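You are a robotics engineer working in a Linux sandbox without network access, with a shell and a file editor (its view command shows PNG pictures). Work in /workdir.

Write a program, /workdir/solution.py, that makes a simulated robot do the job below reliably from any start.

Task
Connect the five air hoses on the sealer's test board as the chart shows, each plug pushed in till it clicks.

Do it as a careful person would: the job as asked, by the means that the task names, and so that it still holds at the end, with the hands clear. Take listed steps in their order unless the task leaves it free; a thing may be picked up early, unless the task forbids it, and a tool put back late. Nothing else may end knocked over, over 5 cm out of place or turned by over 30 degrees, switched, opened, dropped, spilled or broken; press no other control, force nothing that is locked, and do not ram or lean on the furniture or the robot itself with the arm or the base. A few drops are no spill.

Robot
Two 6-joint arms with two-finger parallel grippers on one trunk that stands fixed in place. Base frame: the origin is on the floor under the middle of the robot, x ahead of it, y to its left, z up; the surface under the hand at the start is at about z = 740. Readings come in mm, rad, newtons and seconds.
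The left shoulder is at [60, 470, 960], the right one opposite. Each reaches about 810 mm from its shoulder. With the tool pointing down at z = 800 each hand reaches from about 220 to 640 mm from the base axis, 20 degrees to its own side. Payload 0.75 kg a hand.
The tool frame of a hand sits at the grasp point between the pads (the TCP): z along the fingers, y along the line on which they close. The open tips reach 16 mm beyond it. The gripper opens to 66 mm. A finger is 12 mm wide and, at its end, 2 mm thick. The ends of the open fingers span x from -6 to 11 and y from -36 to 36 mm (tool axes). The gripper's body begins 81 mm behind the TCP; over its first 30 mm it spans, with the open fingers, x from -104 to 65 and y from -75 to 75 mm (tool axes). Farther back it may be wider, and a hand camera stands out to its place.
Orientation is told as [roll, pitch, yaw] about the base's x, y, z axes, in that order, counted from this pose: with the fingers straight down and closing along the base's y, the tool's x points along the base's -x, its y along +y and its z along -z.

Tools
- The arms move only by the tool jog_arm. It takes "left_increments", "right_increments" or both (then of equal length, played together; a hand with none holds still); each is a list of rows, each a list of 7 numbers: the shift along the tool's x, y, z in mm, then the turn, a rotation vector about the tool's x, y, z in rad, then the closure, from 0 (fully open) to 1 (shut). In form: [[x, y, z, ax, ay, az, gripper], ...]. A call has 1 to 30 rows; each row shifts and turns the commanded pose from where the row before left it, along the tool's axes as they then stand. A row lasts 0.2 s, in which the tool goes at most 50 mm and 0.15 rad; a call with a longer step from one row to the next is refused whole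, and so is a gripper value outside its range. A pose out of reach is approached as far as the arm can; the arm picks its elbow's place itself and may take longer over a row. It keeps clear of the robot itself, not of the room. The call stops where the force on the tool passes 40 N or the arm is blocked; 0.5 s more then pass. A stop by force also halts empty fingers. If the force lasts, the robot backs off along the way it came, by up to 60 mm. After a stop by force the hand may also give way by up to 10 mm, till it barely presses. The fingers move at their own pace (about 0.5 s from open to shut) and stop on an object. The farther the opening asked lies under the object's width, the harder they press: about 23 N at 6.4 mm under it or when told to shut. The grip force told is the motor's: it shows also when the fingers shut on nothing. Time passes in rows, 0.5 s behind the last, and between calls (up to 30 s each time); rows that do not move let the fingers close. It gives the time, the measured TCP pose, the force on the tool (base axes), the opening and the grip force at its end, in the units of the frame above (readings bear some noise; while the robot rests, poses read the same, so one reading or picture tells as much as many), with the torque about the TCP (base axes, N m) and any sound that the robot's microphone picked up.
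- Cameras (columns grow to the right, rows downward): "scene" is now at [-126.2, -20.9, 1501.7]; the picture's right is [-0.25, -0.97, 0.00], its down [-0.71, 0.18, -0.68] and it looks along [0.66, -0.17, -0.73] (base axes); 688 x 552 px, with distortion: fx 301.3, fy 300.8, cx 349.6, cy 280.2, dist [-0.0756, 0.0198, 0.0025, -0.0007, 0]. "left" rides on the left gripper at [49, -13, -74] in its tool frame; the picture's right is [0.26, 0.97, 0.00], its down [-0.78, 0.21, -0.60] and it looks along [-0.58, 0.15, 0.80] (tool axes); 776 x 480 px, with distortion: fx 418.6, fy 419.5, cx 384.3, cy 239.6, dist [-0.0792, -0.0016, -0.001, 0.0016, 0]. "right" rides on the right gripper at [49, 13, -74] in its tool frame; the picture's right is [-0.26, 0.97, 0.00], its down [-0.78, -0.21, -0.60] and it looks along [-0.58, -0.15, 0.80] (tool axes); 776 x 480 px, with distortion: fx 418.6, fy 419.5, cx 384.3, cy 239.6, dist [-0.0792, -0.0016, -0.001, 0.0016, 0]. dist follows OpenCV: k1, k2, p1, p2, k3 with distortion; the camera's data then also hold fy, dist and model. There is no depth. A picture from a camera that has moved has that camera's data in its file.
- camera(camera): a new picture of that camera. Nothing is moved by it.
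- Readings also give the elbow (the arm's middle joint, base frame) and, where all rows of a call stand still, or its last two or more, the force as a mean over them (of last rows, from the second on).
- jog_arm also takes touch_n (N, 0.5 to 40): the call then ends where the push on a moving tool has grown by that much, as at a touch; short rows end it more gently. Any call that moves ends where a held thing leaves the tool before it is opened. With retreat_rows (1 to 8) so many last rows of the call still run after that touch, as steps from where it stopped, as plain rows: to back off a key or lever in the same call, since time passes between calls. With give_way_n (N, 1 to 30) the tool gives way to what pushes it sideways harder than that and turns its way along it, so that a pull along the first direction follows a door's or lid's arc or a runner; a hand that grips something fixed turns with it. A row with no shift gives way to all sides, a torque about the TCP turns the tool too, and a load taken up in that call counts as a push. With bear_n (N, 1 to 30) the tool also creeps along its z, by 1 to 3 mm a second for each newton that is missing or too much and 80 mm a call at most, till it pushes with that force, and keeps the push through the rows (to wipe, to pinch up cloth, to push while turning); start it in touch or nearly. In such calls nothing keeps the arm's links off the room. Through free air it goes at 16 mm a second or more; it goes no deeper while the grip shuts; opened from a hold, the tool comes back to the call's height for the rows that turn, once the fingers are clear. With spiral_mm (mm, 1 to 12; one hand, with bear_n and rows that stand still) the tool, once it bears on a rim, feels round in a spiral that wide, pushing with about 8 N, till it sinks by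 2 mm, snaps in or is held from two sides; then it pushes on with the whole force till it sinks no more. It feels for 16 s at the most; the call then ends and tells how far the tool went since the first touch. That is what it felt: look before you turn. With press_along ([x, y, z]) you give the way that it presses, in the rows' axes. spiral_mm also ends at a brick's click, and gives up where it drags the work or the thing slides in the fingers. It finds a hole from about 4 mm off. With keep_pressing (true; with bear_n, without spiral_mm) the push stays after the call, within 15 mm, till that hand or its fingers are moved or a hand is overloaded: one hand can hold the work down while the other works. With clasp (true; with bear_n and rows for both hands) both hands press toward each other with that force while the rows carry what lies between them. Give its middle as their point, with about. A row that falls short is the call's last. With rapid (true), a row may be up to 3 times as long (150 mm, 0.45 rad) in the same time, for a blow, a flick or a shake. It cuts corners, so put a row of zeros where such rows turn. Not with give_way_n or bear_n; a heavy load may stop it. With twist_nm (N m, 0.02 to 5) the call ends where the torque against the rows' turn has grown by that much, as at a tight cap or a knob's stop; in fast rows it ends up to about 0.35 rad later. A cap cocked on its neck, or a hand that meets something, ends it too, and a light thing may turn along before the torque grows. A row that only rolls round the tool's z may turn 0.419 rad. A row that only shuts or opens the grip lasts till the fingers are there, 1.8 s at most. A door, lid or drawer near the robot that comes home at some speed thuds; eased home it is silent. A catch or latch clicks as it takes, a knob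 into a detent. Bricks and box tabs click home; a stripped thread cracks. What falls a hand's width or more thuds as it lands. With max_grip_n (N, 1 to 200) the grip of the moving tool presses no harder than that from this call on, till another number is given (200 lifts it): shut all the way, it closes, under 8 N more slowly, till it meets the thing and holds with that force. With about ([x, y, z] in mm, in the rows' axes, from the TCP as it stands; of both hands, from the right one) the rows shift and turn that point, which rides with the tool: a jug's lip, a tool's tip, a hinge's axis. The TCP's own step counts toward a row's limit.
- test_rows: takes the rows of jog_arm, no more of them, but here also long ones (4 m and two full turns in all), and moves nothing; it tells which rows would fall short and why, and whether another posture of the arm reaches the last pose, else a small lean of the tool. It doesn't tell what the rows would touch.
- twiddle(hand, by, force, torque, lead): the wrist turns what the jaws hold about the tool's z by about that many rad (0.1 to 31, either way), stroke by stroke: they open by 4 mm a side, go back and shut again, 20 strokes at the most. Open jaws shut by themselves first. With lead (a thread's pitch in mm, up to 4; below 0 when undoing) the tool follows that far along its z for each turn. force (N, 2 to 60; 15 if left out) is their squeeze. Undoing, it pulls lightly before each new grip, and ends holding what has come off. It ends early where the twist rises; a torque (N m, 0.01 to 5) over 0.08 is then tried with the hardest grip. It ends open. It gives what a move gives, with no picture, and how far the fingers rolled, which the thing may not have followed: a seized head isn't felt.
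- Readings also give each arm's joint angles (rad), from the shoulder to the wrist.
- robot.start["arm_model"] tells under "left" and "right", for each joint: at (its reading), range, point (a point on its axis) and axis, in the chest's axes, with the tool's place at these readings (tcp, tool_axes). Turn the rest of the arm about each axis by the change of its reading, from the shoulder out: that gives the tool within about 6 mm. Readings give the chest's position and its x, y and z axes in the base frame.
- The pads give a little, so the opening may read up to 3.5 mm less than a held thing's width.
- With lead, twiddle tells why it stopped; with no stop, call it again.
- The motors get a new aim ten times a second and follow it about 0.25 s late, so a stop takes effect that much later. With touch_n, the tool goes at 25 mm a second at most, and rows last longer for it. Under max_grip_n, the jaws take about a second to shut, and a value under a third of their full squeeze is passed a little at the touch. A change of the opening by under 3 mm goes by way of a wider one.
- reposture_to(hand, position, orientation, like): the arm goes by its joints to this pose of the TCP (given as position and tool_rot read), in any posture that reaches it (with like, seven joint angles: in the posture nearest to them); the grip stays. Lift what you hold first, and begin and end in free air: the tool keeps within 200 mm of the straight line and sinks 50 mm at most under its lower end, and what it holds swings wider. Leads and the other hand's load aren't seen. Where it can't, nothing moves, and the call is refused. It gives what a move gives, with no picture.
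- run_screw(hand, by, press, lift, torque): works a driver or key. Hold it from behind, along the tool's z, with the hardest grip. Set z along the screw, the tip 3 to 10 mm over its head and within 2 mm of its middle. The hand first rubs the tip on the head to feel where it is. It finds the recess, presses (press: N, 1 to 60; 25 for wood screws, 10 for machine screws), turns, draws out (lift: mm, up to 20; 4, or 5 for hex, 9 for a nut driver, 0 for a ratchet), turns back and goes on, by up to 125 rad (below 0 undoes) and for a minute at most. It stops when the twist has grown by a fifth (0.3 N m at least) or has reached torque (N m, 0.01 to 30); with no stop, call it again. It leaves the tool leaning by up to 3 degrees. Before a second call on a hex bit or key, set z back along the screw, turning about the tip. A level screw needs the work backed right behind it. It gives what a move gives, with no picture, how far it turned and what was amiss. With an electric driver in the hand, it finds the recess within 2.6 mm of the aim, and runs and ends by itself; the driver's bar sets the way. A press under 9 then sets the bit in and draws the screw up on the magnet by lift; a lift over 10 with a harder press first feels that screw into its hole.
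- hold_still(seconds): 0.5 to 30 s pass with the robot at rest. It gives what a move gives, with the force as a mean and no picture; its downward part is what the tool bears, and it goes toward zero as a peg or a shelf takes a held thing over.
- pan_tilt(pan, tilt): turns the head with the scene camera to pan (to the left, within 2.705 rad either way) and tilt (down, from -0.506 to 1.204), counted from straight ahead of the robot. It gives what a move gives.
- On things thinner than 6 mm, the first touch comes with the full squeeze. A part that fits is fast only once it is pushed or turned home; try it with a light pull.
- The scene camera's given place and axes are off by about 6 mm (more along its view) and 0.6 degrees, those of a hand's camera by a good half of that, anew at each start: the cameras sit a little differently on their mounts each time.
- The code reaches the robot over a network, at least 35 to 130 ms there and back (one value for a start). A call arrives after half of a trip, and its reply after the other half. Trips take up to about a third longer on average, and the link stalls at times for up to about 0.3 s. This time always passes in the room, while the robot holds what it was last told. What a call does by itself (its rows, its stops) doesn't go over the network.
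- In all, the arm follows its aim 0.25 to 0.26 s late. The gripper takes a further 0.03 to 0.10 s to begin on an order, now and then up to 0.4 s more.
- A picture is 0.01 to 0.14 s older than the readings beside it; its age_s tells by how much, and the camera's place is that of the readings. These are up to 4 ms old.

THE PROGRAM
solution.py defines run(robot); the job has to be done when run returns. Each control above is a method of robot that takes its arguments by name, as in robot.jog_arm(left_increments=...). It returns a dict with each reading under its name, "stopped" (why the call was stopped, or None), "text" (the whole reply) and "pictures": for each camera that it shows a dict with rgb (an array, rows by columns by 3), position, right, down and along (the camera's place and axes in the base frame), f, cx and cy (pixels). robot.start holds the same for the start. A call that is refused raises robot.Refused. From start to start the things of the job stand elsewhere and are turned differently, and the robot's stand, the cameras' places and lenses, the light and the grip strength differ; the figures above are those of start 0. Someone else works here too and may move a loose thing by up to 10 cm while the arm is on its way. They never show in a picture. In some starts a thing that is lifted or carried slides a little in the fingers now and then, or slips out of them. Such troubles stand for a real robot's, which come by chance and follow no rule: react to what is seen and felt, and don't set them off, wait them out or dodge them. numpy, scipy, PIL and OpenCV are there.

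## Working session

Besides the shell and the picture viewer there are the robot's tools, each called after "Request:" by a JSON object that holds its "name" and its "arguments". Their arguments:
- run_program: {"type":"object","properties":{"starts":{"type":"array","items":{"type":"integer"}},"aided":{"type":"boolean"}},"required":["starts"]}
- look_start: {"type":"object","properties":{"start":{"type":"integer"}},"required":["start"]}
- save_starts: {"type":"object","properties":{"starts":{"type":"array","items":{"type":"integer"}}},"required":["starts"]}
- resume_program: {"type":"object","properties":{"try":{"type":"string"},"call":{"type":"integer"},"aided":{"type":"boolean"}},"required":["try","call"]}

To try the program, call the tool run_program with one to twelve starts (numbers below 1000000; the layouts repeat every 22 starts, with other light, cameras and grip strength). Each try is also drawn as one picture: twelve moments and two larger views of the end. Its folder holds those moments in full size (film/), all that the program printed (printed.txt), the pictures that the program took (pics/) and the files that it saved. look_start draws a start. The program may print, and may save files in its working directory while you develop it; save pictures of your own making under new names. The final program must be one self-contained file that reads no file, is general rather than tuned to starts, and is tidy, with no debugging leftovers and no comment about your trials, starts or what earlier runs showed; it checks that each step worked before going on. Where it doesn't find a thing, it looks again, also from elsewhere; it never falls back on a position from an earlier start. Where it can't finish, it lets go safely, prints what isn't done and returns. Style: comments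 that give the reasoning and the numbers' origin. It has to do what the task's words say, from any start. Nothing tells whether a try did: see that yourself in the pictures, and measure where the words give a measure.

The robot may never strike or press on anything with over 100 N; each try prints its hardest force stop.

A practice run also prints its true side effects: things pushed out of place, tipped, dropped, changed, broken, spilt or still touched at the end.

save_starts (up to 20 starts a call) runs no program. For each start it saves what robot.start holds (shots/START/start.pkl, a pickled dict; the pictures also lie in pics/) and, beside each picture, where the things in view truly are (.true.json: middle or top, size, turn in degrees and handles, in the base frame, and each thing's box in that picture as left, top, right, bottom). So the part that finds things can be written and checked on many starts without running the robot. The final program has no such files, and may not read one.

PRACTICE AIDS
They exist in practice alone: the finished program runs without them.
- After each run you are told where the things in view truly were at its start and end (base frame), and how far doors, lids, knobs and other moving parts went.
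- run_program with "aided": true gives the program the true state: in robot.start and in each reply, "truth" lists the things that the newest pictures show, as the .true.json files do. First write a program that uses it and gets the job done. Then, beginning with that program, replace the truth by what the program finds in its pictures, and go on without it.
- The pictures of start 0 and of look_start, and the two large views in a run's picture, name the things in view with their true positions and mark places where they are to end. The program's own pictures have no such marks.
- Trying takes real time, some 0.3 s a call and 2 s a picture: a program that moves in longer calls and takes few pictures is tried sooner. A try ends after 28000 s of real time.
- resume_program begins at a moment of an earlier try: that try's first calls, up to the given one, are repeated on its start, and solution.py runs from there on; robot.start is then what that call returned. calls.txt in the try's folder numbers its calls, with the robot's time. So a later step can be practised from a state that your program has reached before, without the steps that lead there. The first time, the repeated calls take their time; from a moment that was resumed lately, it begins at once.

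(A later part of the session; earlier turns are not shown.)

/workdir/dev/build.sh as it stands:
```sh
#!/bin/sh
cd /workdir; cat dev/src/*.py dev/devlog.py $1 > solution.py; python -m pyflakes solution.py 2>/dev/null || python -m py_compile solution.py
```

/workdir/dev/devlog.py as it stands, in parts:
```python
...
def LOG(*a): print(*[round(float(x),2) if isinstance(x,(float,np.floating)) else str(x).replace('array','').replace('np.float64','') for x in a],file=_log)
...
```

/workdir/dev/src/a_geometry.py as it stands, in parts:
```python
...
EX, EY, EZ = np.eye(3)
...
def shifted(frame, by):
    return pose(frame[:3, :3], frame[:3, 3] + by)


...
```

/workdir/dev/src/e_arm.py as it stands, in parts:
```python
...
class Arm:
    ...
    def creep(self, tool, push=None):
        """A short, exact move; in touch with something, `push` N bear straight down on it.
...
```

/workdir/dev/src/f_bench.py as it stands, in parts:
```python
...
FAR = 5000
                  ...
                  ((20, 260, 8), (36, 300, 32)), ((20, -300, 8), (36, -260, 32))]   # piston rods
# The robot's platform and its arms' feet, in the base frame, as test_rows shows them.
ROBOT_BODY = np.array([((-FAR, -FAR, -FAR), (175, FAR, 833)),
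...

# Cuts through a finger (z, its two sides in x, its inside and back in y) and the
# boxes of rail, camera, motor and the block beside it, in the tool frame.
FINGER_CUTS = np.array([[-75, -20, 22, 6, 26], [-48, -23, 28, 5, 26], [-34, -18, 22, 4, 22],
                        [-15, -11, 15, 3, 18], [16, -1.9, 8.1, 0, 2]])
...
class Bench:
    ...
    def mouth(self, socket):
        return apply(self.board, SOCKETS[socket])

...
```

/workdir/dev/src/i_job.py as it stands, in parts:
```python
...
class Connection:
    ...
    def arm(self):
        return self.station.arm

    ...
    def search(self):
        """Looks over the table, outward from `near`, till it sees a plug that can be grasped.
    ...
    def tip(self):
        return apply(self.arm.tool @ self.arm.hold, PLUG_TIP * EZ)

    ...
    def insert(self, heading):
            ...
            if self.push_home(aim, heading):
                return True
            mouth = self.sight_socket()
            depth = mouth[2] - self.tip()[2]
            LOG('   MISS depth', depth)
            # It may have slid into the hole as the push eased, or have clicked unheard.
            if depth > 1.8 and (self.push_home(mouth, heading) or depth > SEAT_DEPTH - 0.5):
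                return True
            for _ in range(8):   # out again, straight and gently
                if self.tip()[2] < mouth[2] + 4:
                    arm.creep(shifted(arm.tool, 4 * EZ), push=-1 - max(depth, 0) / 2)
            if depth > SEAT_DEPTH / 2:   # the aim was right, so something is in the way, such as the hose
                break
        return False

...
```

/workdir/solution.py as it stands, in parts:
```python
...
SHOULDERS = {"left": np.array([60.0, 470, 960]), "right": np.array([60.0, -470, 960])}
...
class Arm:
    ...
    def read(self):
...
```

```bash
cd /workdir && cp tmp/final_v2.py solution.py; python - <<'E'
p='dev/src/f_bench.py'; s=open(p).read()
a=s[s.index("# The robot's platform and its arms' feet"):s.index("\n\n# Cuts through a finger")]
b='''# The robot's platform and its arms' round feet, in the base frame, as test_rows shows them.
ROBOT_BODY = np.array([((-FAR, -FAR, -FAR), (175, FAR, 833))]
                      + [((-FAR, y - half_width, 0), (front, y + half_width, 990))
                         for _, y, _ in SHOULDERS.values() for front, half_width in ((162, 50), (150, 100))])'''
open(p,'w').write(s.replace(a,b))
E
for s in 190883 777677; do echo "#### $s"; grep -E "==|carry|try|over|push|MISS|firm|IN " runs/031_start$s/log.txt | awk '/==/{if(m)print b; b=""; m=0} {b=b"\n"$0} /MISS/{m=1} END{if(m)print b}' | sed 's/  */ /g' | tr '\n' ';' | cut -c1-3800; echo; done
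```

```text
#### 190883
;== red valve B 374.7; firm 12.7 5.77 -1.44; firm 12.7 5.58 -1.58; carry valve B 0.0 1.22; firm 12.7 5.37 -1.55; firm 12.7 5.37 -1.55; try -1.1 0; over [ 3. -0.8 7.1]; over [ 2.7 -1.8 4.4]; over [ 2.3 -3.1 3.1]; over [ 2.1 -2.8 1.6]; push [ 1.8 -2.5 -0.5] 0.95 12.7 ; push [ 2.2 -1.8 -0.5] 2.97 12.7 ; push [ 2.4 -1.6 -0.6] 4.92 12.7 ; push [ 2.5 -1.4 -0.6] 6.92 12.7 ; MISS depth 0.4; firm 12.7 5.48 -1.52; try -0.4 0; over [ 1.4 -1.1 6.1]; over [ 0.9 -1.1 4.6]; over [ 0.9 -0.7 3.3]; over [ 0.4 -1.1 1.9]; push [ 0.2 -0.6 -0.4] 0.81 12.7 ; push [ 0.6 -0.4 -0.5] 2.79 12.7 ; push [ 0.7 -0.2 -0.5] 4.78 12.7 ; push [ 0.9 -0.1 -0.7] 6.68 12.7 ; MISS depth 0.09; firm 12.5 5.46 -1.52; try 1.4 0; over [ 0.1 -0.8 4.4]; over [ 0.8 -0.6 3.1]; push [-0.6 0. 0.1] 0.48 12.5 ; push [-0.4 0.4 -0.4] 2.23 12.5 ; push [-0.1 0.3 -0.4] 4.18 12.5 ; push [ 0. 0.3 -0.5] 6.12 12.5 ; MISS depth 0.41; firm 12.5 5.44 -1.49; try -2.6 0; over [-0.7 -0.5 6.6]; over [-0.8 -0.3 3.9]; push [-0.4 0.2 1.1] 0.61 12.5 ; push [-0.1 0. -1.4] 1.38 12.7 ; push [ 0.2 0.3 -3.4] 2.39 12.7 ; push [ 0.2 0.3 -5.7] 3.24 12.7 ; push [ 0.3 0.3 -6.9] 4.59 12.7 ; push [ 0.3 0.6 -8.2] 6.0 12.7 ; push [ 0.5 0.4 -10.6] 6.8 12.5 ; push [ 0.4 0.6 -12.1] 8.05 12.5 snap;IN valve B d081;

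#### 777677
;== yellow valve C 621.2; firm 12.6 4.69 -1.09; firm 12.6 4.71 -1.15; carry valve C 0.0 0.98; firm 12.6 4.49 -0.97; firm 12.6 4.49 -0.97; try -1.1 0; over [1.1 0.9 7.4]; over [-0.1 -0.3 4.1]; push [-0.3 -1.6 0.1] -0.07 12.6 ; push [-0.1 -1.5 -0.5] 1.71 12.6 ; push [ 0.2 -1.3 -0.5] 3.8 12.6 ; push [ 0.4 -1.2 -0.6] 5.81 12.6 ; MISS depth 0.11; firm 12.6 2.8 -0.56; firm 12.6 2.8 -0.56; firm 12.6 2.8 -0.56; firm 12.6 7.74 -1.24; carry valve C 0.0 1.24; firm 12.6 7.52 -1.28; firm 12.6 7.52 -1.28; try -1.1 0; over [-0.3 -0.4 5.8]; over [-0.1 0.3 4.2]; push [-0.5 -0.2 0.8] 0.28 12.6 ; push [-0.4 0.4 -2.3] 0.67 12.6 ; push [-0.5 0.4 -4.9] 1.37 12.6 ; push [-0.5 0.3 -6.4] 2.63 12.6 ; push [-0.6 0.3 -7.8] 3.95 12.6 ; push [ -0.3 0.5 -11. ] 4.33 12.6 ; push [ 0.1 0.3 -12.2] 5.72 12.6 snap;IN valve C d112;;== yellow gate SHUT 734.7; firm 12.6 2.92 -2.85; carry gate SHUT 0.0 0.7; firm 12.6 2.0 -2.83; firm 12.6 2.0 -2.83; firm 12.6 2.0 -2.83; firm 12.6 6.8 -3.09; carry gate SHUT 0.0 0.68; firm 12.6 6.58 -3.06; firm 12.6 6.58 -3.06; try -1.1 0; over [ 2.1 -1.7 7.8]; over [ 1.6 -1.8 4.6]; over [ 0.9 -1.9 3.3]; over [ 0.8 -1.9 3.1]; push [ 0.3 -1.8 0. ] 0.36 12.6 ; push [ 1. -1.2 -0.7] 2.06 12.6 ; push [ 1.2 -1.1 -0.7] 4.21 12.6 ; push [ 1.2 -1. -0.9] 6.24 12.6 ; MISS depth 0.42; firm 12.6 6.43 -3.12; try -0.4 0; over [0.3 0.1 5.2]; over [0.3 0. 3.4]; push [-0. -0.2 -0.1] 0.12 12.6 ; push [-0.3 0.5 -2.1] 1.12 12.6 ; push [-0. 0.4 -4.1] 2.13 12.6 ; push [-0.2 0.4 -5.7] 3.35 12.6 ; push [-0.1 -0. -6.7] 4.98 12.6 ; push [ 0.1 0.1 -7.8] 6.47 12.6 ; push [ -0.1 0.2 -10.5] 7.06 12.6 ; push [ 0.2 -0.2 -12.3] 8.14 12.6 snap;IN gate SHUT d123;
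```

```bash
cd /workdir && python - <<'E'
import glob,re,collections
for f in sorted(glob.glob('runs/0[23]*/calls.txt')):
    if f[5:8] not in('020','021','022','024','025','031'): continue
    L=[l.split() for l in open(f)]
    s=''.join({'camera':'c','jog_arm':'j','reposture_to':'R'}.get(l[3],'?') for l in L)
    runs=[len(x) for x in s.replace('R','').split('c')]
    out=[]
    for m in re.finditer(r'cjjc(j{7,10}cj{2,9}c)+(?=j{7,})',s):
        out.append((L[m.start()][1],[len(x) for x in m[0].split('c') if x][1:]))
    if out: print(f[5:].split('/')[0],out)
E
```

```text
020_start91 [('369.7', [9, 9, 9, 3, 7, 2])]
020_start99 [('493.8', [10, 9])]
021_start517134 [('168.6', [10, 9])]
021_start898304 [('516.0', [10, 9])]
021_start940305 [('804.5', [7, 2, 8, 2, 9, 2])]
025_start2784 [('255.5', [8, 9])]
025_start302206 [('271.0', [9, 9]), ('467.2', [9, 9, 9, 9, 9, 9]), ('617.5', [9, 2])]
025_start777677 [('508.2', [9, 3])]
031_start190883 [('406.0', [9, 9, 9, 3, 7, 2])]
031_start777677 [('785.9', [9, 3])]
```

```bash
cd /workdir && python - <<'E'
p='dev/src/i_job.py'; s=open(p).read()
a='''            for _ in range(8):   # out again, straight and gently
                if self.tip()[2] < mouth[2] + 4:
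                    arm.creep(shifted(arm.tool, 4 * EZ), push=-1 - max(depth, 0) / 2)
'''
b='''            for pull in range(1, 9):   # straight out again, pulling no harder than friction requires
                if self.tip()[2] < mouth[2] + 4:
                    arm.creep(shifted(arm.tool, 4 * EZ), push=-pull - max(depth, 0) / 2)
                    LOG('    out', pull, self.tip() - mouth)
'''
assert a in s; open(p,'w').write(s.replace(a,b))
E
python dev/final.py; sh dev/build.sh; python - <<'E'
import glob,re,random
used={int(re.search(r'start(\d+)',d)[1]) for d in glob.glob('/workdir/runs/*_start*')}
random.seed(77)
for k in range(3):
    out=[]
    for lay in range(22):
        while True:
            s=random.randrange(100,45000)*22+lay
            if s not in used: break
        used.add(s); out.append(s)
    print(out)
E
```

```text
unused: ['_', '__init__']
2004 lines; longest 109 ; over 105: 7
[366564, 472077, 286684, 348923, 280636, 168085, 423660, 688827, 806572, 883617, 345080, 211937, 803672, 911473, 955408, 723991, 5714, 405829, 43094, 719001, 251172, 277925]
[733634, 562409, 265850, 480131, 465700, 171319, 127892, 796605, 377572, 772077, 679348, 297737, 327460, 278577, 105834, 118925, 290746, 809749, 633200, 860527, 778974, 112221]
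[146146, 307913, 476368, 128725, 139044, 833959, 667200, 116585, 777840, 155725, 394250, 643445, 906302, 798151, 177356, 508875, 765946, 83507, 584800, 842069, 875356, 767755]
```

Request:
{"name": "run_program", "arguments": {"starts": [239354,777677,302206,190883,472077,286684,168085,423660,883617,723991,43094,277925]}}

```text
start 239354: the program ran to its end; ended at 691 s after 479 calls; force stops 0; side effects: none; picture: runs/036_start239354/film.png
truly, at the start (base frame, mm): black air hose middle [351.0, -142.0, 744.0]; black hose plug middle [346.0, 6.0, 747.0], turned 119.0 degrees; black hose plug middle [356.0, -290.0, 747.0], turned 87.0 degrees; blue air hose middle [332.0, 119.0, 743.0]; blue hose plug middle [348.0, 296.0, 747.0], turned 94.0 degrees; blue hose plug middle [315.0, -58.0, 747.0], turned 118.0 degrees; red air hose middle [262.0, -383.0, 743.0]; red hose plug middle [341.0, -226.0, 747.0], turned 36.0 degrees; red hose plug middle [234.0, -553.0, 747.0], turned 141.0 degrees; yellow air hose middle [259.0, 203.0, 743.0]; yellow hose plug middle [287.0, 379.0, 747.0], turned 105.0 degrees; yellow hose plug middle [231.0, 27.0, 747.0], turned 92.0 degrees; green air hose middle [293.0, -297.0, 745.0]; green hose plug middle [256.0, -123.0, 747.0], turned 143.0 degrees; green hose plug middle [326.0, -472.0, 747.0], turned 81.0 degrees
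truly, at the end (base frame, mm): black air hose middle [508.0, -85.0, 874.0]; black hose plug middle [445.0, -80.0, 797.0], turned 0.0 degrees; black hose plug middle [545.0, -110.0, 803.0], turned -121.0 degrees; blue air hose middle [510.0, 47.0, 883.0]; blue hose plug middle [520.0, 100.0, 803.0], turned 10.0 degrees; blue hose plug middle [445.0, 0.0, 797.0], turned -177.0 degrees; red air hose middle [470.0, 36.0, 837.0]; red hose plug middle [445.0, -40.0, 797.0], turned -1.0 degrees; red hose plug middle [520.0, 150.0, 803.0], turned -161.0 degrees; yellow air hose middle [507.0, -202.0, 869.0]; yellow hose plug middle [520.0, -310.0, 803.0], turned 59.0 degrees; yellow hose plug middle [445.0, -120.0, 797.0], turned 161.0 degrees; green air hose middle [517.0, -203.0, 877.0]; green hose plug middle [445.0, -160.0, 797.0], turned 3.0 degrees; green hose plug middle [520.0, -260.0, 803.0], turned -153.0 degrees
IN P; IN OUT; IN A; IN UP; IN D; IN OPEN; IN B; lay DOWN; IN DOWN; re C; IN C; lay SHUT; IN SHUT; All five hoses are connected.
sim 691 real 1312 cpu 80 pics 117

start 777677: the program ran to its end; ended at 718 s after 451 calls; force stops 0; side effects: none; picture: runs/036_start777677/film.png
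truly, at the start (base frame, mm): black air hose middle [355.0, -5.0, 744.0]; black hose plug middle [358.0, 143.0, 747.0], turned 114.0 degrees; black hose plug middle [352.0, -153.0, 747.0], turned 99.0 degrees; blue air hose middle [255.0, 113.0, 745.0]; blue hose plug middle [313.0, 276.0, 747.0], turned 156.0 degrees; blue hose plug middle [281.0, -49.0, 747.0], turned 34.0 degrees; red air hose middle [229.0, -320.0, 743.0]; red hose plug middle [234.0, -143.0, 747.0], turned 107.0 degrees; red hose plug middle [226.0, -498.0, 747.0], turned 109.0 degrees; yellow air hose middle [283.0, 173.0, 743.0]; yellow hose plug middle [254.0, 347.0, 747.0], turned 87.0 degrees; yellow hose plug middle [314.0, 0.0, 747.0], turned 77.0 degrees; green air hose middle [335.0, -377.0, 743.0]; green hose plug middle [292.0, -204.0, 747.0], turned 118.0 degrees; green hose plug middle [379.0, -549.0, 747.0], turned 121.0 degrees; air line chart middle [722.0, -50.0, 873.0], turned -92.0 degrees
truly, at the end (base frame, mm): black air hose middle [506.0, -68.0, 865.0]; black hose plug middle [545.0, -110.0, 803.0], turned 142.0 degrees; black hose plug middle [445.0, -80.0, 797.0], turned -180.0 degrees; blue air hose middle [519.0, 26.0, 862.0]; blue hose plug middle [445.0, 0.0, 797.0], turned 49.0 degrees; blue hose plug middle [520.0, 100.0, 803.0], turned -2.0 degrees; red air hose middle [471.0, 36.0, 839.0]; red hose plug middle [445.0, -40.0, 797.0], turned -1.0 degrees; red hose plug middle [520.0, 150.0, 803.0], turned 180.0 degrees; yellow air hose middle [506.0, -209.0, 871.0]; yellow hose plug middle [520.0, -310.0, 803.0], turned 2.0 degrees; yellow hose plug middle [445.0, -120.0, 797.0], turned -170.0 degrees; green air hose middle [516.0, -201.0, 877.0]; green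 hose plug middle [445.0, -160.0, 797.0], turned -3.0 degrees; green hose plug middle [520.0, -260.0, 804.0], turned -157.0 degrees
IN P; IN OUT; IN A; IN UP; IN D; IN OPEN; re B; IN B; lay DOWN; IN DOWN; IN C; IN SHUT; All five hoses are connected.
sim 717 real 1318 cpu 80 pics 112

start 302206: the program ran to its end; ended at 732 s after 480 calls; force stops 0; side effects: none; picture: runs/036_start302206/film.png
truly, at the start (base frame, mm): black air hose middle [397.0, -66.0, 744.0]; black hose plug middle [386.0, 82.0, 747.0], turned 119.0 degrees; black hose plug middle [408.0, -214.0, 747.0], turned 104.0 degrees; blue air hose middle [327.0, 170.0, 743.0]; blue hose plug middle [321.0, 348.0, 747.0], turned 102.0 degrees; blue hose plug middle [333.0, -7.0, 747.0], turned 125.0 degrees; red air hose middle [275.0, -353.0, 743.0]; red hose plug middle [282.0, -176.0, 747.0], turned 106.0 degrees; red hose plug middle [269.0, -531.0, 747.0], turned 108.0 degrees; yellow air hose middle [292.0, 156.0, 743.0]; yellow hose plug middle [282.0, 334.0, 747.0], turned 117.0 degrees; yellow hose plug middle [302.0, -22.0, 747.0], turned 105.0 degrees; green air hose middle [350.0, -304.0, 743.0]; green hose plug middle [342.0, -126.0, 747.0], turned 107.0 degrees; green hose plug middle [358.0, -482.0, 747.0], turned 109.0 degrees
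truly, at the end (base frame, mm): black air hose middle [556.0, -67.0, 865.0]; black hose plug middle [595.0, -110.0, 803.0], turned 132.0 degrees; black hose plug middle [495.0, -80.0, 797.0], turned 177.0 degrees; blue air hose middle [564.0, 42.0, 879.0]; blue hose plug middle [570.0, 100.0, 803.0], turned -15.0 degrees; blue hose plug middle [495.0, 0.0, 797.0], turned -178.0 degrees; red air hose middle [521.0, 37.0, 836.0]; red hose plug middle [570.0, 150.0, 803.0], turned 79.0 degrees; red hose plug middle [495.0, -40.0, 797.0], turned 176.0 degrees; yellow air hose middle [558.0, -210.0, 872.0]; yellow hose plug middle [570.0, -310.0, 803.0], turned 7.0 degrees; yellow hose plug middle [495.0, -120.0, 797.0], turned 178.0 degrees; green air hose middle [566.0, -201.0, 877.0]; green hose plug middle [495.0, -160.0, 797.0], turned -1.0 degrees; green hose plug middle [570.0, -260.0, 803.0], turned -175.0 degrees
IN P; IN OUT; IN A; IN UP; IN D; IN OPEN; IN B; lay DOWN; re DOWN; IN DOWN; IN C; IN SHUT; All five hoses are connected.
sim 731 real 1320 cpu 73 pics 112

start 190883: the program ran to its end; ended at 651 s after 443 calls; force stops 0; side effects: none; picture: runs/036_start190883/film.png
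truly, at the start (base frame, mm): black air hose middle [335.0, -231.0, 744.0]; black hose plug middle [351.0, -84.0, 747.0], turned 109.0 degrees; black hose plug middle [318.0, -378.0, 747.0], turned 67.0 degrees; blue air hose middle [312.0, 111.0, 743.0]; blue hose plug middle [326.0, 288.0, 747.0], turned 95.0 degrees; blue hose plug middle [296.0, -67.0, 747.0], turned 118.0 degrees; red air hose middle [308.0, -421.0, 743.0]; red hose plug middle [256.0, -251.0, 747.0], turned 125.0 degrees; red hose plug middle [361.0, -591.0, 747.0], turned 127.0 degrees; yellow air hose middle [239.0, 36.0, 743.0]; yellow hose plug middle [268.0, 211.0, 747.0], turned 104.0 degrees; green air hose middle [368.0, -435.0, 744.0]; green hose plug middle [307.0, -268.0, 747.0], turned -75.0 degrees; green hose plug middle [433.0, -601.0, 747.0], turned 125.0 degrees
truly, at the end (base frame, mm): black air hose middle [508.0, -132.0, 873.0]; black hose plug middle [445.0, -130.0, 797.0], turned -2.0 degrees; black hose plug middle [545.0, -160.0, 803.0], turned -112.0 degrees; blue air hose middle [509.0, -6.0, 883.0]; blue hose plug middle [520.0, 50.0, 803.0], turned 33.0 degrees; blue hose plug middle [445.0, -50.0, 797.0], turned 176.0 degrees; red air hose middle [471.0, -13.0, 834.0]; red hose plug middle [445.0, -90.0, 797.0], turned 1.0 degrees; red hose plug middle [520.0, 100.0, 803.0], turned -148.0 degrees; yellow air hose middle [508.0, -258.0, 870.0]; yellow hose plug middle [520.0, -360.0, 803.0], turned 38.0 degrees; yellow hose plug middle [445.0, -170.0, 797.0], turned 161.0 degrees; green air hose middle [517.0, -254.0, 876.0]; green hose plug middle [445.0, -210.0, 797.0], turned -4.0 degrees; green hose plug middle [520.0, -310.0, 803.0], turned 179.0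 degrees
IN P; IN OUT; IN A; IN UP; IN D; IN OPEN; IN B; lay DOWN; IN DOWN; re C; IN C; IN SHUT; All five hoses are connected.
sim 650 real 1221 cpu 71 pics 106

start 472077: the program ran to its end; ended at 693 s after 475 calls; force stops 0; side effects: none; picture: runs/036_start472077/film.png
truly, at the start (base frame, mm): black air hose middle [340.0, -129.0, 744.0]; black hose plug middle [333.0, 19.0, 747.0], turned 118.0 degrees; black hose plug middle [347.0, -276.0, 747.0], turned 103.0 degrees; blue air hose middle [308.0, 158.0, 743.0]; blue hose plug middle [323.0, 336.0, 747.0], turned 95.0 degrees; blue hose plug middle [292.0, -19.0, 747.0], turned 118.0 degrees; red air hose middle [307.0, -397.0, 743.0]; red hose plug middle [304.0, -219.0, 747.0], turned 109.0 degrees; red hose plug middle [310.0, -575.0, 747.0], turned 111.0 degrees; yellow air hose middle [252.0, 160.0, 743.0]; yellow hose plug middle [275.0, 337.0, 747.0], turned 107.0 degrees; yellow hose plug middle [230.0, -16.0, 747.0], turned 94.0 degrees; green air hose middle [235.0, -295.0, 743.0]; green hose plug middle [257.0, -119.0, 747.0], turned 97.0 degrees
truly, at the end (base frame, mm): black air hose middle [507.0, -81.0, 874.0]; black hose plug middle [445.0, -80.0, 797.0], turned -2.0 degrees; black hose plug middle [545.0, -109.0, 803.0], turned -109.0 degrees; blue air hose middle [510.0, 43.0, 884.0]; blue hose plug middle [520.0, 100.0, 803.0], turned -16.0 degrees; blue hose plug middle [445.0, 0.0, 797.0], turned -178.0 degrees; red air hose middle [473.0, 35.0, 844.0]; red hose plug middle [520.0, 150.0, 803.0], turned 29.0 degrees; red hose plug middle [445.0, -40.0, 797.0], turned 179.0 degrees; yellow air hose middle [511.0, -205.0, 866.0]; yellow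 hose plug middle [521.0, -310.0, 803.0], turned 101.0 degrees; yellow hose plug middle [445.0, -120.0, 797.0], turned 161.0 degrees; green air hose middle [583.0, -209.0, 802.0]; green hose plug middle [513.0, -148.0, 755.0], turned -84.0 degrees; green hose plug middle [521.0, -260.0, 803.0], turned 140.0 degrees
IN P; IN OUT; IN A; IN UP; IN D; IN OPEN; IN B; lay DOWN; IN DOWN; re C; IN C; IN SHUT; All five hoses are connected.
sim 693 real 1267 cpu 82 pics 119

start 286684: the program ran to its end; ended at 701 s after 472 calls; force stops 0; side effects: none; picture: runs/036_start286684/film.png
truly, at the start (base frame, mm): black air hose middle [381.0, -53.0, 744.0]; black hose plug middle [389.0, 95.0, 747.0], turned 112.0 degrees; black hose plug middle [372.0, -201.0, 747.0], turned 97.0 degrees; blue air hose middle [328.0, 120.0, 743.0]; blue hose plug middle [338.0, 297.0, 747.0], turned 97.0 degrees; blue hose plug middle [318.0, -58.0, 747.0], turned 120.0 degrees; red air hose middle [289.0, -312.0, 743.0]; red hose plug middle [298.0, -134.0, 747.0], turned 105.0 degrees; red hose plug middle [281.0, -490.0, 747.0], turned 107.0 degrees; yellow air hose middle [385.0, 165.0, 743.0]; yellow hose plug middle [412.0, 341.0, 747.0], turned 105.0 degrees; yellow hose plug middle [359.0, -11.0, 747.0], turned 93.0 degrees; green air hose middle [347.0, -285.0, 743.0]; green hose plug middle [350.0, -107.0, 747.0], turned 103.0 degrees; green hose plug middle [344.0, -463.0, 747.0], turned 106.0 degrees
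truly, at the end (base frame, mm): black air hose middle [555.0, -64.0, 861.0]; black hose plug middle [595.0, -110.0, 803.0], turned 149.0 degrees; black hose plug middle [495.0, -79.0, 797.0], turned -179.0 degrees; blue air hose middle [566.0, 45.0, 878.0]; blue hose plug middle [570.0, 100.0, 803.0], turned 33.0 degrees; blue hose plug middle [495.0, 0.0, 797.0], turned -179.0 degrees; red air hose middle [522.0, 36.0, 839.0]; red hose plug middle [570.0, 150.0, 803.0], turned 69.0 degrees; red hose plug middle [495.0, -40.0, 797.0], turned -177.0 degrees; yellow air hose middle [558.0, -208.0, 871.0]; yellow hose plug middle [570.0, -310.0, 803.0], turned 20.0 degrees; yellow hose plug middle [495.0, -120.0, 797.0], turned -180.0 degrees; green air hose middle [567.0, -200.0, 877.0]; green hose plug middle [495.0, -160.0, 797.0], turned 2.0 degrees; green hose plug middle [570.0, -260.0, 803.0], turned -178.0 degrees
IN P; IN OUT; IN A; IN UP; IN D; IN OPEN; IN B; lay DOWN; IN DOWN; re C; IN C; IN SHUT; All five hoses are connected.
sim 701 real 1306 cpu 79 pics 113

start 168085: the program ran to its end; ended at 666 s after 442 calls; force stops 0; side effects: none; picture: runs/036_start168085/film.png
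truly, at the start (base frame, mm): black air hose middle [380.0, -47.0, 745.0]; black hose plug middle [352.0, 98.0, 752.0], turned 18.0 degrees; black hose plug middle [398.0, -194.0, 747.0], turned 140.0 degrees; blue air hose middle [402.0, 200.0, 743.0]; blue hose plug middle [442.0, 372.0, 747.0], turned -11.0 degrees; blue hose plug middle [314.0, 53.0, 748.0], turned 125.0 degrees; red air hose middle [372.0, -225.0, 743.0]; red hose plug middle [346.0, -49.0, 747.0], turned 116.0 degrees; red hose plug middle [399.0, -401.0, 747.0], turned 118.0 degrees; yellow air hose middle [287.0, 87.0, 743.0]; yellow hose plug middle [304.0, 264.0, 747.0], turned 109.0 degrees; yellow hose plug middle [270.0, -90.0, 747.0], turned 96.0 degrees; green air hose middle [347.0, -303.0, 743.0]; green hose plug middle [311.0, -129.0, 747.0], turned 116.0 degrees; green hose plug middle [383.0, -477.0, 747.0], turned 118.0 degrees
truly, at the end (base frame, mm): black air hose middle [557.0, -70.0, 868.0]; black hose plug middle [595.0, -110.0, 803.0], turned 116.0 degrees; black hose plug middle [495.0, -80.0, 797.0], turned 176.0 degrees; blue air hose middle [561.0, 45.0, 882.0]; blue hose plug middle [570.0, 100.0, 803.0], turned 14.0 degrees; blue hose plug middle [495.0, 0.0, 797.0], turned -176.0 degrees; red air hose middle [521.0, 39.0, 832.0]; red hose plug middle [570.0, 150.0, 803.0], turned 75.0 degrees; red hose plug middle [495.0, -40.0, 797.0], turned -176.0 degrees; yellow air hose middle [555.0, -206.0, 871.0]; yellow hose plug middle [570.0, -310.0, 803.0], turned 20.0 degrees; yellow hose plug middle [494.0, -120.0, 797.0], turned -177.0 degrees; green air hose middle [565.0, -197.0, 877.0]; green hose plug middle [495.0, -160.0, 797.0], turned -3.0 degrees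; green hose plug middle [570.0, -260.0, 803.0], turned -179.0 degrees
IN P; IN OUT; IN A; IN UP; IN D; IN OPEN; IN B; lay DOWN; re DOWN; IN DOWN; IN C; IN SHUT; All five hoses are connected.
sim 665 real 1223 cpu 69 pics 107

start 423660: the program ran to its end; ended at 664 s after 442 calls; force stops 0; side effects: none; picture: runs/036_start423660/film.png
truly, at the start (base frame, mm): black air hose middle [337.0, 51.0, 744.0]; black hose plug middle [335.0, 199.0, 747.0], turned 116.0 degrees; black hose plug middle [339.0, -97.0, 747.0], turned 101.0 degrees; blue air hose middle [302.0, 266.0, 743.0]; blue hose plug middle [300.0, 444.0, 747.0], turned 100.0 degrees; blue hose plug middle [304.0, 88.0, 747.0], turned 124.0 degrees; red air hose middle [225.0, -235.0, 743.0]; red hose plug middle [232.0, -413.0, 747.0], turned 112.0 degrees; yellow air hose middle [240.0, 268.0, 743.0]; yellow hose plug middle [233.0, 445.0, 747.0], turned 116.0 degrees; yellow hose plug middle [246.0, 90.0, 747.0], turned 104.0 degrees; green air hose middle [307.0, -222.0, 743.0]; green hose plug middle [266.0, -49.0, 747.0], turned 117.0 degrees; green hose plug middle [348.0, -396.0, 747.0], turned 120.0 degrees; air line chart middle [725.0, 74.0, 873.0], turned -91.0 degrees
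truly, at the end (base frame, mm): black air hose middle [505.0, 30.0, 867.0]; black hose plug middle [545.0, -10.0, 803.0], turned 140.0 degrees; black hose plug middle [445.0, 20.0, 797.0], turned 178.0 degrees; blue air hose middle [516.0, 144.0, 878.0]; blue hose plug middle [520.0, 200.0, 803.0], turned 14.0 degrees; blue hose plug middle [445.0, 100.0, 797.0], turned 178.0 degrees; red air hose middle [506.0, 146.0, 872.0]; red hose plug middle [445.0, 60.0, 797.0], turned 8.0 degrees; red hose plug middle [520.0, 250.0, 803.0], turned 144.0 degrees; yellow air hose middle [505.0, -108.0, 872.0]; yellow hose plug middle [520.0, -210.0, 803.0], turned 17.0 degrees; yellow hose plug middle [445.0, -20.0, 797.0], turned -180.0 degrees; green air hose middle [514.0, -101.0, 879.0]; green hose plug middle [445.0, -60.0, 797.0], turned 4.0 degrees; green hose plug middle [520.0, -160.0, 803.0], turned -179.0 degrees
IN P; IN OUT; IN A; IN UP; IN D; IN OPEN; re B; IN B; IN DOWN; re C; IN C; IN SHUT; All five hoses are connected.
sim 663 real 1253 cpu 75 pics 107

start 883617: the program ran to its end; ended at 680 s after 450 calls; force stops 0; side effects: none; picture: runs/036_start883617/film.png
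truly, at the start (base frame, mm): black air hose middle [320.0, -9.0, 744.0]; black hose plug middle [327.0, 139.0, 747.0], turned -3.0 degrees; black hose plug middle [301.0, -155.0, 747.0], turned 171.0 degrees; blue air hose middle [327.0, 200.0, 743.0]; blue hose plug middle [357.0, 375.0, 747.0], turned 89.0 degrees; blue hose plug middle [298.0, 24.0, 747.0], turned 115.0 degrees; red air hose middle [229.0, -237.0, 743.0]; red hose plug middle [235.0, -59.0, 747.0], turned 94.0 degrees; red hose plug middle [221.0, -415.0, 747.0], turned 108.0 degrees; yellow air hose middle [257.0, 262.0, 743.0]; yellow hose plug middle [286.0, 438.0, 747.0], turned 104.0 degrees; yellow hose plug middle [228.0, 86.0, 747.0], turned 92.0 degrees; green air hose middle [325.0, -221.0, 750.0]; green hose plug middle [257.0, -57.0, 748.0], turned -145.0 degrees; green hose plug middle [367.0, -393.0, 747.0], turned 7.0 degrees; air line chart middle [756.0, -128.0, 873.0], turned -91.0 degrees
truly, at the end (base frame, mm): black air hose middle [508.0, -29.0, 872.0]; black hose plug middle [445.0, -30.0, 797.0], turned 36.0 degrees; black hose plug middle [545.0, -60.0, 803.0], turned -134.0 degrees; blue air hose middle [516.0, 92.0, 878.0]; blue hose plug middle [520.0, 150.0, 803.0], turned 20.0 degrees; blue hose plug middle [445.0, 50.0, 797.0], turned -179.0 degrees; red air hose middle [505.0, 96.0, 872.0]; red hose plug middle [445.0, 10.0, 797.0], turned 17.0 degrees; red hose plug middle [520.0, 200.0, 803.0], turned 128.0 degrees; yellow air hose middle [477.0, -148.0, 843.0]; yellow hose plug middle [445.0, -70.0, 797.0], turned -11.0 degrees; yellow hose plug middle [520.0, -260.0, 803.0], turned 172.0 degrees; green air hose middle [519.0, -140.0, 871.0]; green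 hose plug middle [520.0, -210.0, 803.0], turned 54.0 degrees; green hose plug middle [445.0, -110.0, 797.0], turned -162.0 degrees
IN P; IN OUT; IN A; IN UP; IN D; IN OPEN; re B; IN B; IN DOWN; IN C; IN SHUT; All five hoses are connected.
sim 679 real 1325 cpu 84 pics 112

start 723991: the program ran to its end; ended at 692 s after 444 calls; force stops 0; side effects: none; picture: runs/036_start723991/film.png
truly, at the start (base frame, mm): black air hose middle [315.0, 109.0, 744.0]; black hose plug middle [311.0, 257.0, 747.0], turned 117.0 degrees; black hose plug middle [319.0, -39.0, 747.0], turned 101.0 degrees; blue air hose middle [279.0, 266.0, 743.0]; blue hose plug middle [274.0, 444.0, 747.0], turned 101.0 degrees; blue hose plug middle [284.0, 88.0, 747.0], turned 124.0 degrees; red air hose middle [241.0, -180.0, 743.0]; red hose plug middle [257.0, -3.0, 747.0], turned 103.0 degrees; red hose plug middle [226.0, -358.0, 747.0], turned 105.0 degrees; yellow air hose middle [217.0, 173.0, 743.0]; yellow hose plug middle [220.0, 351.0, 747.0], turned 113.0 degrees; green air hose middle [307.0, -152.0, 743.0]; green hose plug middle [292.0, 26.0, 747.0], turned 109.0 degrees; green hose plug middle [323.0, -329.0, 747.0], turned 112.0 degrees
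truly, at the end (base frame, mm): black air hose middle [496.0, 69.0, 877.0]; black hose plug middle [545.0, 40.0, 803.0], turned -149.0 degrees; black hose plug middle [445.0, 70.0, 797.0], turned -157.0 degrees; blue air hose middle [517.0, 188.0, 876.0]; blue hose plug middle [520.0, 250.0, 803.0], turned 3.0 degrees; blue hose plug middle [445.0, 150.0, 797.0], turned 179.0 degrees; red air hose middle [508.0, 199.0, 871.0]; red hose plug middle [445.0, 110.0, 797.0], turned 11.0 degrees; red hose plug middle [520.0, 300.0, 803.0], turned 162.0 degrees; yellow air hose middle [507.0, -56.0, 870.0]; yellow hose plug middle [520.0, -160.0, 803.0], turned 37.0 degrees; yellow hose plug middle [445.0, 30.0, 797.0], turned 169.0 degrees; green air hose middle [517.0, -52.0, 876.0]; green hose plug middle [445.0, -10.0, 797.0], turned 0.0 degrees; green hose plug middle [520.0, -110.0, 803.0], turned -163.0 degrees
re P; IN P; IN OUT; IN A; IN UP; IN D; IN OPEN; re B; IN B; IN DOWN; re C; IN C; IN SHUT; All five hoses are connected.
sim 692 real 1326 cpu 75 pics 107

start 43094: the program ran to its end; ended at 695 s after 462 calls; force stops 0; side effects: none; picture: runs/036_start43094/film.png
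truly, at the start (base frame, mm): black air hose middle [348.0, -55.0, 744.0]; black hose plug middle [357.0, 93.0, 747.0], turned 111.0 degrees; black hose plug middle [339.0, -202.0, 747.0], turned 96.0 degrees; blue air hose middle [304.0, 219.0, 743.0]; blue hose plug middle [300.0, 397.0, 747.0], turned 101.0 degrees; blue hose plug middle [307.0, 41.0, 747.0], turned 124.0 degrees; red air hose middle [303.0, -284.0, 744.0]; red hose plug middle [248.0, -115.0, 747.0], turned 13.0 degrees; red hose plug middle [351.0, -454.0, 747.0], turned -173.0 degrees; yellow air hose middle [216.0, 170.0, 743.0]; yellow hose plug middle [222.0, -8.0, 747.0], turned 103.0 degrees; green air hose middle [301.0, -280.0, 744.0]; green hose plug middle [291.0, -103.0, 747.0], turned 12.0 degrees; green hose plug middle [309.0, -457.0, 747.0], turned -169.0 degrees; air line chart middle [723.0, -52.0, 873.0], turned -85.0 degrees
truly, at the end (base frame, mm): black air hose middle [508.0, -32.0, 874.0]; black hose plug middle [445.0, -30.0, 797.0], turned 2.0 degrees; black hose plug middle [545.0, -60.0, 803.0], turned -115.0 degrees; blue air hose middle [512.0, 92.0, 881.0]; blue hose plug middle [519.0, 150.0, 803.0], turned 25.0 degrees; blue hose plug middle [445.0, 50.0, 797.0], turned -179.0 degrees; red air hose middle [473.0, 84.0, 844.0]; red hose plug middle [520.0, 200.0, 803.0], turned -110.0 degrees; red hose plug middle [445.0, 10.0, 797.0], turned 7.0 degrees; yellow air hose middle [508.0, -155.0, 870.0]; yellow hose plug middle [520.0, -260.0, 803.0], turned 54.0 degrees; yellow hose plug middle [445.0, -70.0, 797.0], turned 162.0 degrees; green air hose middle [518.0, -150.0, 876.0]; green hose plug middle [445.0, -110.0, 797.0], turned 19.0 degrees; green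 hose plug middle [520.0, -210.0, 803.0], turned -168.0 degrees
IN P; IN OUT; IN A; IN UP; IN D; IN OPEN; IN B; lay DOWN; IN DOWN; re C; IN C; IN SHUT; All five hoses are connected.
sim 695 real 1309 cpu 83 pics 113

start 277925: the program ran to its end; ended at 742 s after 475 calls; force stops 0; side effects: none; picture: runs/036_start277925/film.png
truly, at the start (base frame, mm): black air hose middle [355.0, -5.0, 744.0]; black hose plug middle [358.0, 143.0, 747.0], turned 114.0 degrees; black hose plug middle [352.0, -153.0, 747.0], turned 99.0 degrees; blue air hose middle [255.0, 113.0, 745.0]; blue hose plug middle [313.0, 276.0, 747.0], turned 156.0 degrees; blue hose plug middle [281.0, -49.0, 747.0], turned 34.0 degrees; red air hose middle [229.0, -320.0, 743.0]; red hose plug middle [234.0, -143.0, 747.0], turned 107.0 degrees; red hose plug middle [226.0, -498.0, 747.0], turned 109.0 degrees; yellow air hose middle [283.0, 173.0, 743.0]; yellow hose plug middle [254.0, 347.0, 747.0], turned 87.0 degrees; yellow hose plug middle [314.0, 0.0, 747.0], turned 77.0 degrees; green air hose middle [335.0, -377.0, 743.0]; green hose plug middle [292.0, -204.0, 747.0], turned 118.0 degrees; green hose plug middle [379.0, -549.0, 747.0], turned 121.0 degrees; air line chart middle [722.0, -50.0, 873.0], turned -92.0 degrees
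truly, at the end (base frame, mm): black air hose middle [505.0, -68.0, 865.0]; black hose plug middle [545.0, -110.0, 803.0], turned 137.0 degrees; black hose plug middle [445.0, -80.0, 797.0], turned -179.0 degrees; blue air hose middle [518.0, 24.0, 864.0]; blue hose plug middle [445.0, 0.0, 797.0], turned -18.0 degrees; blue hose plug middle [519.0, 100.0, 803.0], turned 85.0 degrees; red air hose middle [470.0, 36.0, 837.0]; red hose plug middle [445.0, -40.0, 797.0], turned 19.0 degrees; red hose plug middle [520.0, 150.0, 803.0], turned 163.0 degrees; yellow air hose middle [507.0, -208.0, 871.0]; yellow hose plug middle [520.0, -310.0, 803.0], turned -2.0 degrees; yellow hose plug middle [445.0, -120.0, 797.0], turned -161.0 degrees; green air hose middle [517.0, -198.0, 876.0]; green hose plug middle [445.0, -160.0, 797.0], turned 0.0 degrees; green hose plug middle [520.0, -260.0, 803.0], turned -174.0 degrees
IN P; IN OUT; IN A; IN UP; IN D; IN OPEN; re B; IN B; lay DOWN; IN DOWN; re C; IN C; IN SHUT; All five hoses are connected.
sim 742 real 1340 cpu 82 pics 116
```

```bash
cd /workdir && cp tmp/final_v2.py solution.py; awk '/== green valve D/{f=1} /== red valve B/{f=0} f' runs/036_start472077/log.txt | grep -vE "travel|search|firm" | sed 's/  */ /g' | cut -c1-150 | tr '\n' ';'; echo; ls runs/036_start472077 | grep -E "^d0[5-9]|^d1" | tr '\n' ' '; cat dev/sheet.py
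```

```text
== green valve D 270.7;take_aim left True [ 0.3 -16. -7. -2. 1.5 -0.2]; pick right green [ 255.7 -119.4 745.7] [ 0.1 1. -0. ] slant 73.0 lean 10.0 along -2 24.0 cost 3.29; d055 plug 0.73 True [ 255.5 -119.8 746.2] [ 6.8 56.9 -0.3]; d056 close 0.66 True [ 255.8 -119.4 746.9] [ 6.7 56.9 -0.5]; down [ 5. 0.6 12.9] [ 5. 0. 12.9] [0.9, -0.5, 9.6]; shut 12.8 19.2 [1.1, -0.1, 5.3]; d057 held 0.71 True w 12.8 [ 5.5 0.2 12.4] 72.9; d058 held 0.65 True w 12.8 [ 5.3 -0.1 12.7] 71.52; top [ 270.6 -328.1 1071.1] [0. 1.] [ 270.2 -406.6 786. ] set() set() d059; carry valve D 0.0 0.89; d060 board 0.42 98 [ 0.1 -0. -0. ] [0. 0.4 0.3]; d060 held 0.7 True w 12.8 [ 4.9 0. 13.6] 76.15; d061 board 0.35 85 [ 1.2 -0.2 -0.2] [0.9 3.5 1.9]; d061 held 0.63 True w 12.8 [ 4.7 0.1 13.8] 74.54; try -1.1 0; over [-0.8 0.9 4.5]; over [0. 1.7 3.9]; over [-0. -0.3 2.3]; push [-0.8 -0.4 -1.2] 0.12 12.8 ; push [-1.1 -1. -2.4] 1.58 12.8 ; push [-0.6 -0.8 -2.5] 3.7 12.8 ; push [ 0.4 -0.4 -3.5] 5.3 12.8 ; push [-0.3 -0.4 -8.1] 4.78 12.8 ; push [-0.5 -0.1 -8.9] 6.47 12.8 ; push [-0.2 0. -9.9] 8.06 12.8 ; push [ -0. -0.2 -10.8] 9.77 12.8 ; push [ -0.1 0.1 -12.9] 10.67 12.8 ; push [ 0.2 0.1 -14.5] 11.9 12.8 snap; stop [ 0.3 0.1 -14.8]; pull -0.17;IN valve D d062;== green gate OPEN 340.2; note 346.9 ['heard: pop']; pick right green [ 380.4 -214.4 753.5] [-1. 0.1 -0. ] slant 65.0 lean -10.0 along -2 24.0 cost 2.34; d066 plug 0.62 True [ 380. -214.3 755.4] [-57. 5.4 -0.4]; d067 close 0.59 True [ 380.3 -214.3 755.7] [-57. 5.4 -0.8]; down [ 4.9 1.8 13.6] [ 5. 0. 12.9] [-7.7, -4.7, 6.1]; shut 12.8 21.3 [-5.3, -3.4, 5.1]; d068 held 0.79 True w 12.8 [ 5. 0.3 12.7] 65.64; carry gate OPEN 0.0 0.78; d069 board 0.68 50 [0. 0.1 0. ] [-0. 0. -0.2]; d069 held 0.73 True w 12.8 [ 5. 0.3 12.7] 66.71; d070 board 0.66 62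 [0.1 0. 0.1] [-0.1 -0.1 0.3]; d070 held 0.71 True w 12.8 [ 5. 0.3 12.7] 66.81; try -1.1 0; over [-1.1 0.8 5. ]; over [-0.3 1.3 4.4]; over [ 0.3 -0.3 2.5]; push [ 0.2 0.3 -1.4] -0.05 12.8 ; push [ 0.1 0.2 -3.5] 0.93 12.8 ; push [ 0. 0. -6.] 1.68 12.8 ; push [ 0.7 0.2 -7.4] 3.0 12.8 ; push [ 0.7 0. -8. ] 4.79 12.8 ; push [ 0.5 -0.2 -9.4] 6.1 12.8 ; push [ 0.4 0. -12.3] 6.59 12.8 snap; stop [ 1. 0.1 -13.1]; pull 0.3;IN gate OPEN d071;
d050_in.jpg d051_search_green.jpg d052_search_green.jpg d053_search_green.jpg d054_search_green.jpg d055_plug_green.jpg d056_close_green.jpg d057_held_green.jpg d058_held_green.jpg d059_top.jpg d060_board.jpg d060_held_green.jpg d061_board.jpg d061_held_green.jpg d062_in.jpg d063_search_green.jpg d064_search_green.jpg d065_search_green.jpg d066_plug_green.jpg d067_close_green.jpg d068_held_green.jpg d069_board.jpg d069_held_green.jpg d070_board.jpg d070_held_green.jpg d071_in.jpg d072_search_red.jpg d073_search_red.jpg d074_search_red.jpg d075_search_red.jpg d076_search_red.jpg d077_search_red.jpg d078_search_red.jpg d079_plug_red.jpg d080_close_red.jpg d081_held_red.jpg d082_held_red.jpg d083_top.jpg d084_board.jpg d084_held_red.jpg d085_board.jpg d085_held_red.jpg d086_in.jpg d087_search_red.jpg d088_plug_red.jpg d089_close_red.jpg d090_held_red.jpg d091_search_red.jpg d092_plug_red.jpg d093_close_red.jpg d094_held_red.jpg d095_board.jpg d095_held_red.jpg d096_board.jpg d096_held_red.jpg d097_in.jpg d098_search_yellow.jpg d099_search_yellow.jpg d100_search_yellow.jpg d101_search_yellow.jpg d102_search_yellow.jpg d103_plug_yellow.jpg d104_close_yellow.jpg d105_held_yellow.jpg d106_held_yellow.jpg d107_held_yellow.jpg d108_top.jpg d109_board.jpg d109_held_yellow.jpg d110_board.jpg d110_held_yellow.jpg d111_in.jpg d112_search_yellow.jpg d113_plug_yellow.jpg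 d114_close_yellow.jpg d115_held_yellow.jpg d116_board.jpg d116_held_yellow.jpg d117_board.jpg d117_held_yellow.jpg d118_in.jpg d119_end.jpg import glob,cv2,numpy as np,sys
run,a,b,cols=sys.argv[1],int(sys.argv[2]),int(sys.argv[3]),int(sys.argv[4])
fs=[f for f in sorted(glob.glob('runs/%s/pics/*.png'%run)) if a<=int(f.split('/')[-1][:3])<=b]
w=1800//cols; ims=[]
for f in fs:
    im=cv2.resize(cv2.imread(f),(w,w*480//776),interpolation=cv2.INTER_AREA); im=(255*(im/255)**0.7).astype(np.uint8); cv2.putText(im,f.split('/')[-1][:5],(2,14),0,0.55,(0,255,255),1); ims.append(im)
while len(ims)%cols: ims.append(0*ims[0])
cv2.imwrite('tmp/sheet_%s.png'%run,np.vstack([np.hstack(ims[i:i+cols]) for i in range(0,len(ims),cols)]))
```

```bash
cd /workdir && awk '/== green valve D/{f=1} /carry gate OPEN/{f=0} f' runs/036_start472077/log.txt | grep -E "travel|search|note|carry|IN " | sed 's/  */ /g' | cut -c1-150 | tail -12; grep -h "heard" runs/0*/log.txt | sed 's/.*\[//' | sort | uniq -c; grep -l "pop" runs/0*/log.txt; cat > dev/dsheet.py <<'E'
import glob,cv2,numpy as np,sys
run,cols=sys.argv[1],int(sys.argv[2]); w=1800//cols; ims=[]
for n in sys.argv[3:]:
    f=sorted(glob.glob('runs/%s/d%s*.jpg'%(run,n)))[0]
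    im=cv2.resize(cv2.imread(f),(w,w*480//776),interpolation=cv2.INTER_AREA); im=(255*(im/255)**0.7).astype(np.uint8); cv2.putText(im,f.split('/')[-1][:-4],(2,14),0,0.55,(0,255,255),1); ims.append(im)
while len(ims)%cols: ims.append(0*ims[0])
cv2.imwrite('tmp/dsheet.png',np.vstack([np.hstack(ims[i:i+cols]) for i in range(0,len(ims),cols)]))
E
python dev/dsheet.py 036_start472077 3 060_b 061_b 062 063 064 065
```

```text
 travel right 11 [ 35. -20. 108. -1. 90. 124.] lag [ 7. 1. -2. -3. -0. 5.]
 carry valve D 0.0 0.89
 travel right 16 [ 64. 34. 120. -106. 61. 150.] lag [ -1. 1. -1. -10. 3. 6.]
IN valve D d062
 note 346.9 ['heard: pop']
 travel right 26 [ 18. -4. 114. 5. 88. 16.] lag [-0. -1. 9. 5. -1. -5.]
 d063 search [ 271. -384.] []
 travel right 3 [ 27. -8. 118. 8. 87. 24.] lag [-2. 14. 3. 3. 0. 1.]
 d064 search [ 233. -347.] []
 travel right 5 [32. 11. 95. 9. 90. 30.] lag [ 1. 16. -12. 3. 2. 2.]
 d065 search [ 308. -272.] [(([ 380., -214., 753.]), ([-1. , 0.1, -0. ]), (0.72))]
 travel right 9 [28. 30. 96. 20. 69. 19.] lag [ 4. 13. -8. 1. 1. 6.]
      1 'heard: pop']
      6 'heard: snap', 'stops so far: 1, the hardest at 40 N']
      3 'heard: snap']
     27 'heard: thud']
      3 'heard: thud, thud']
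runs/036_start472077/log.txt
```

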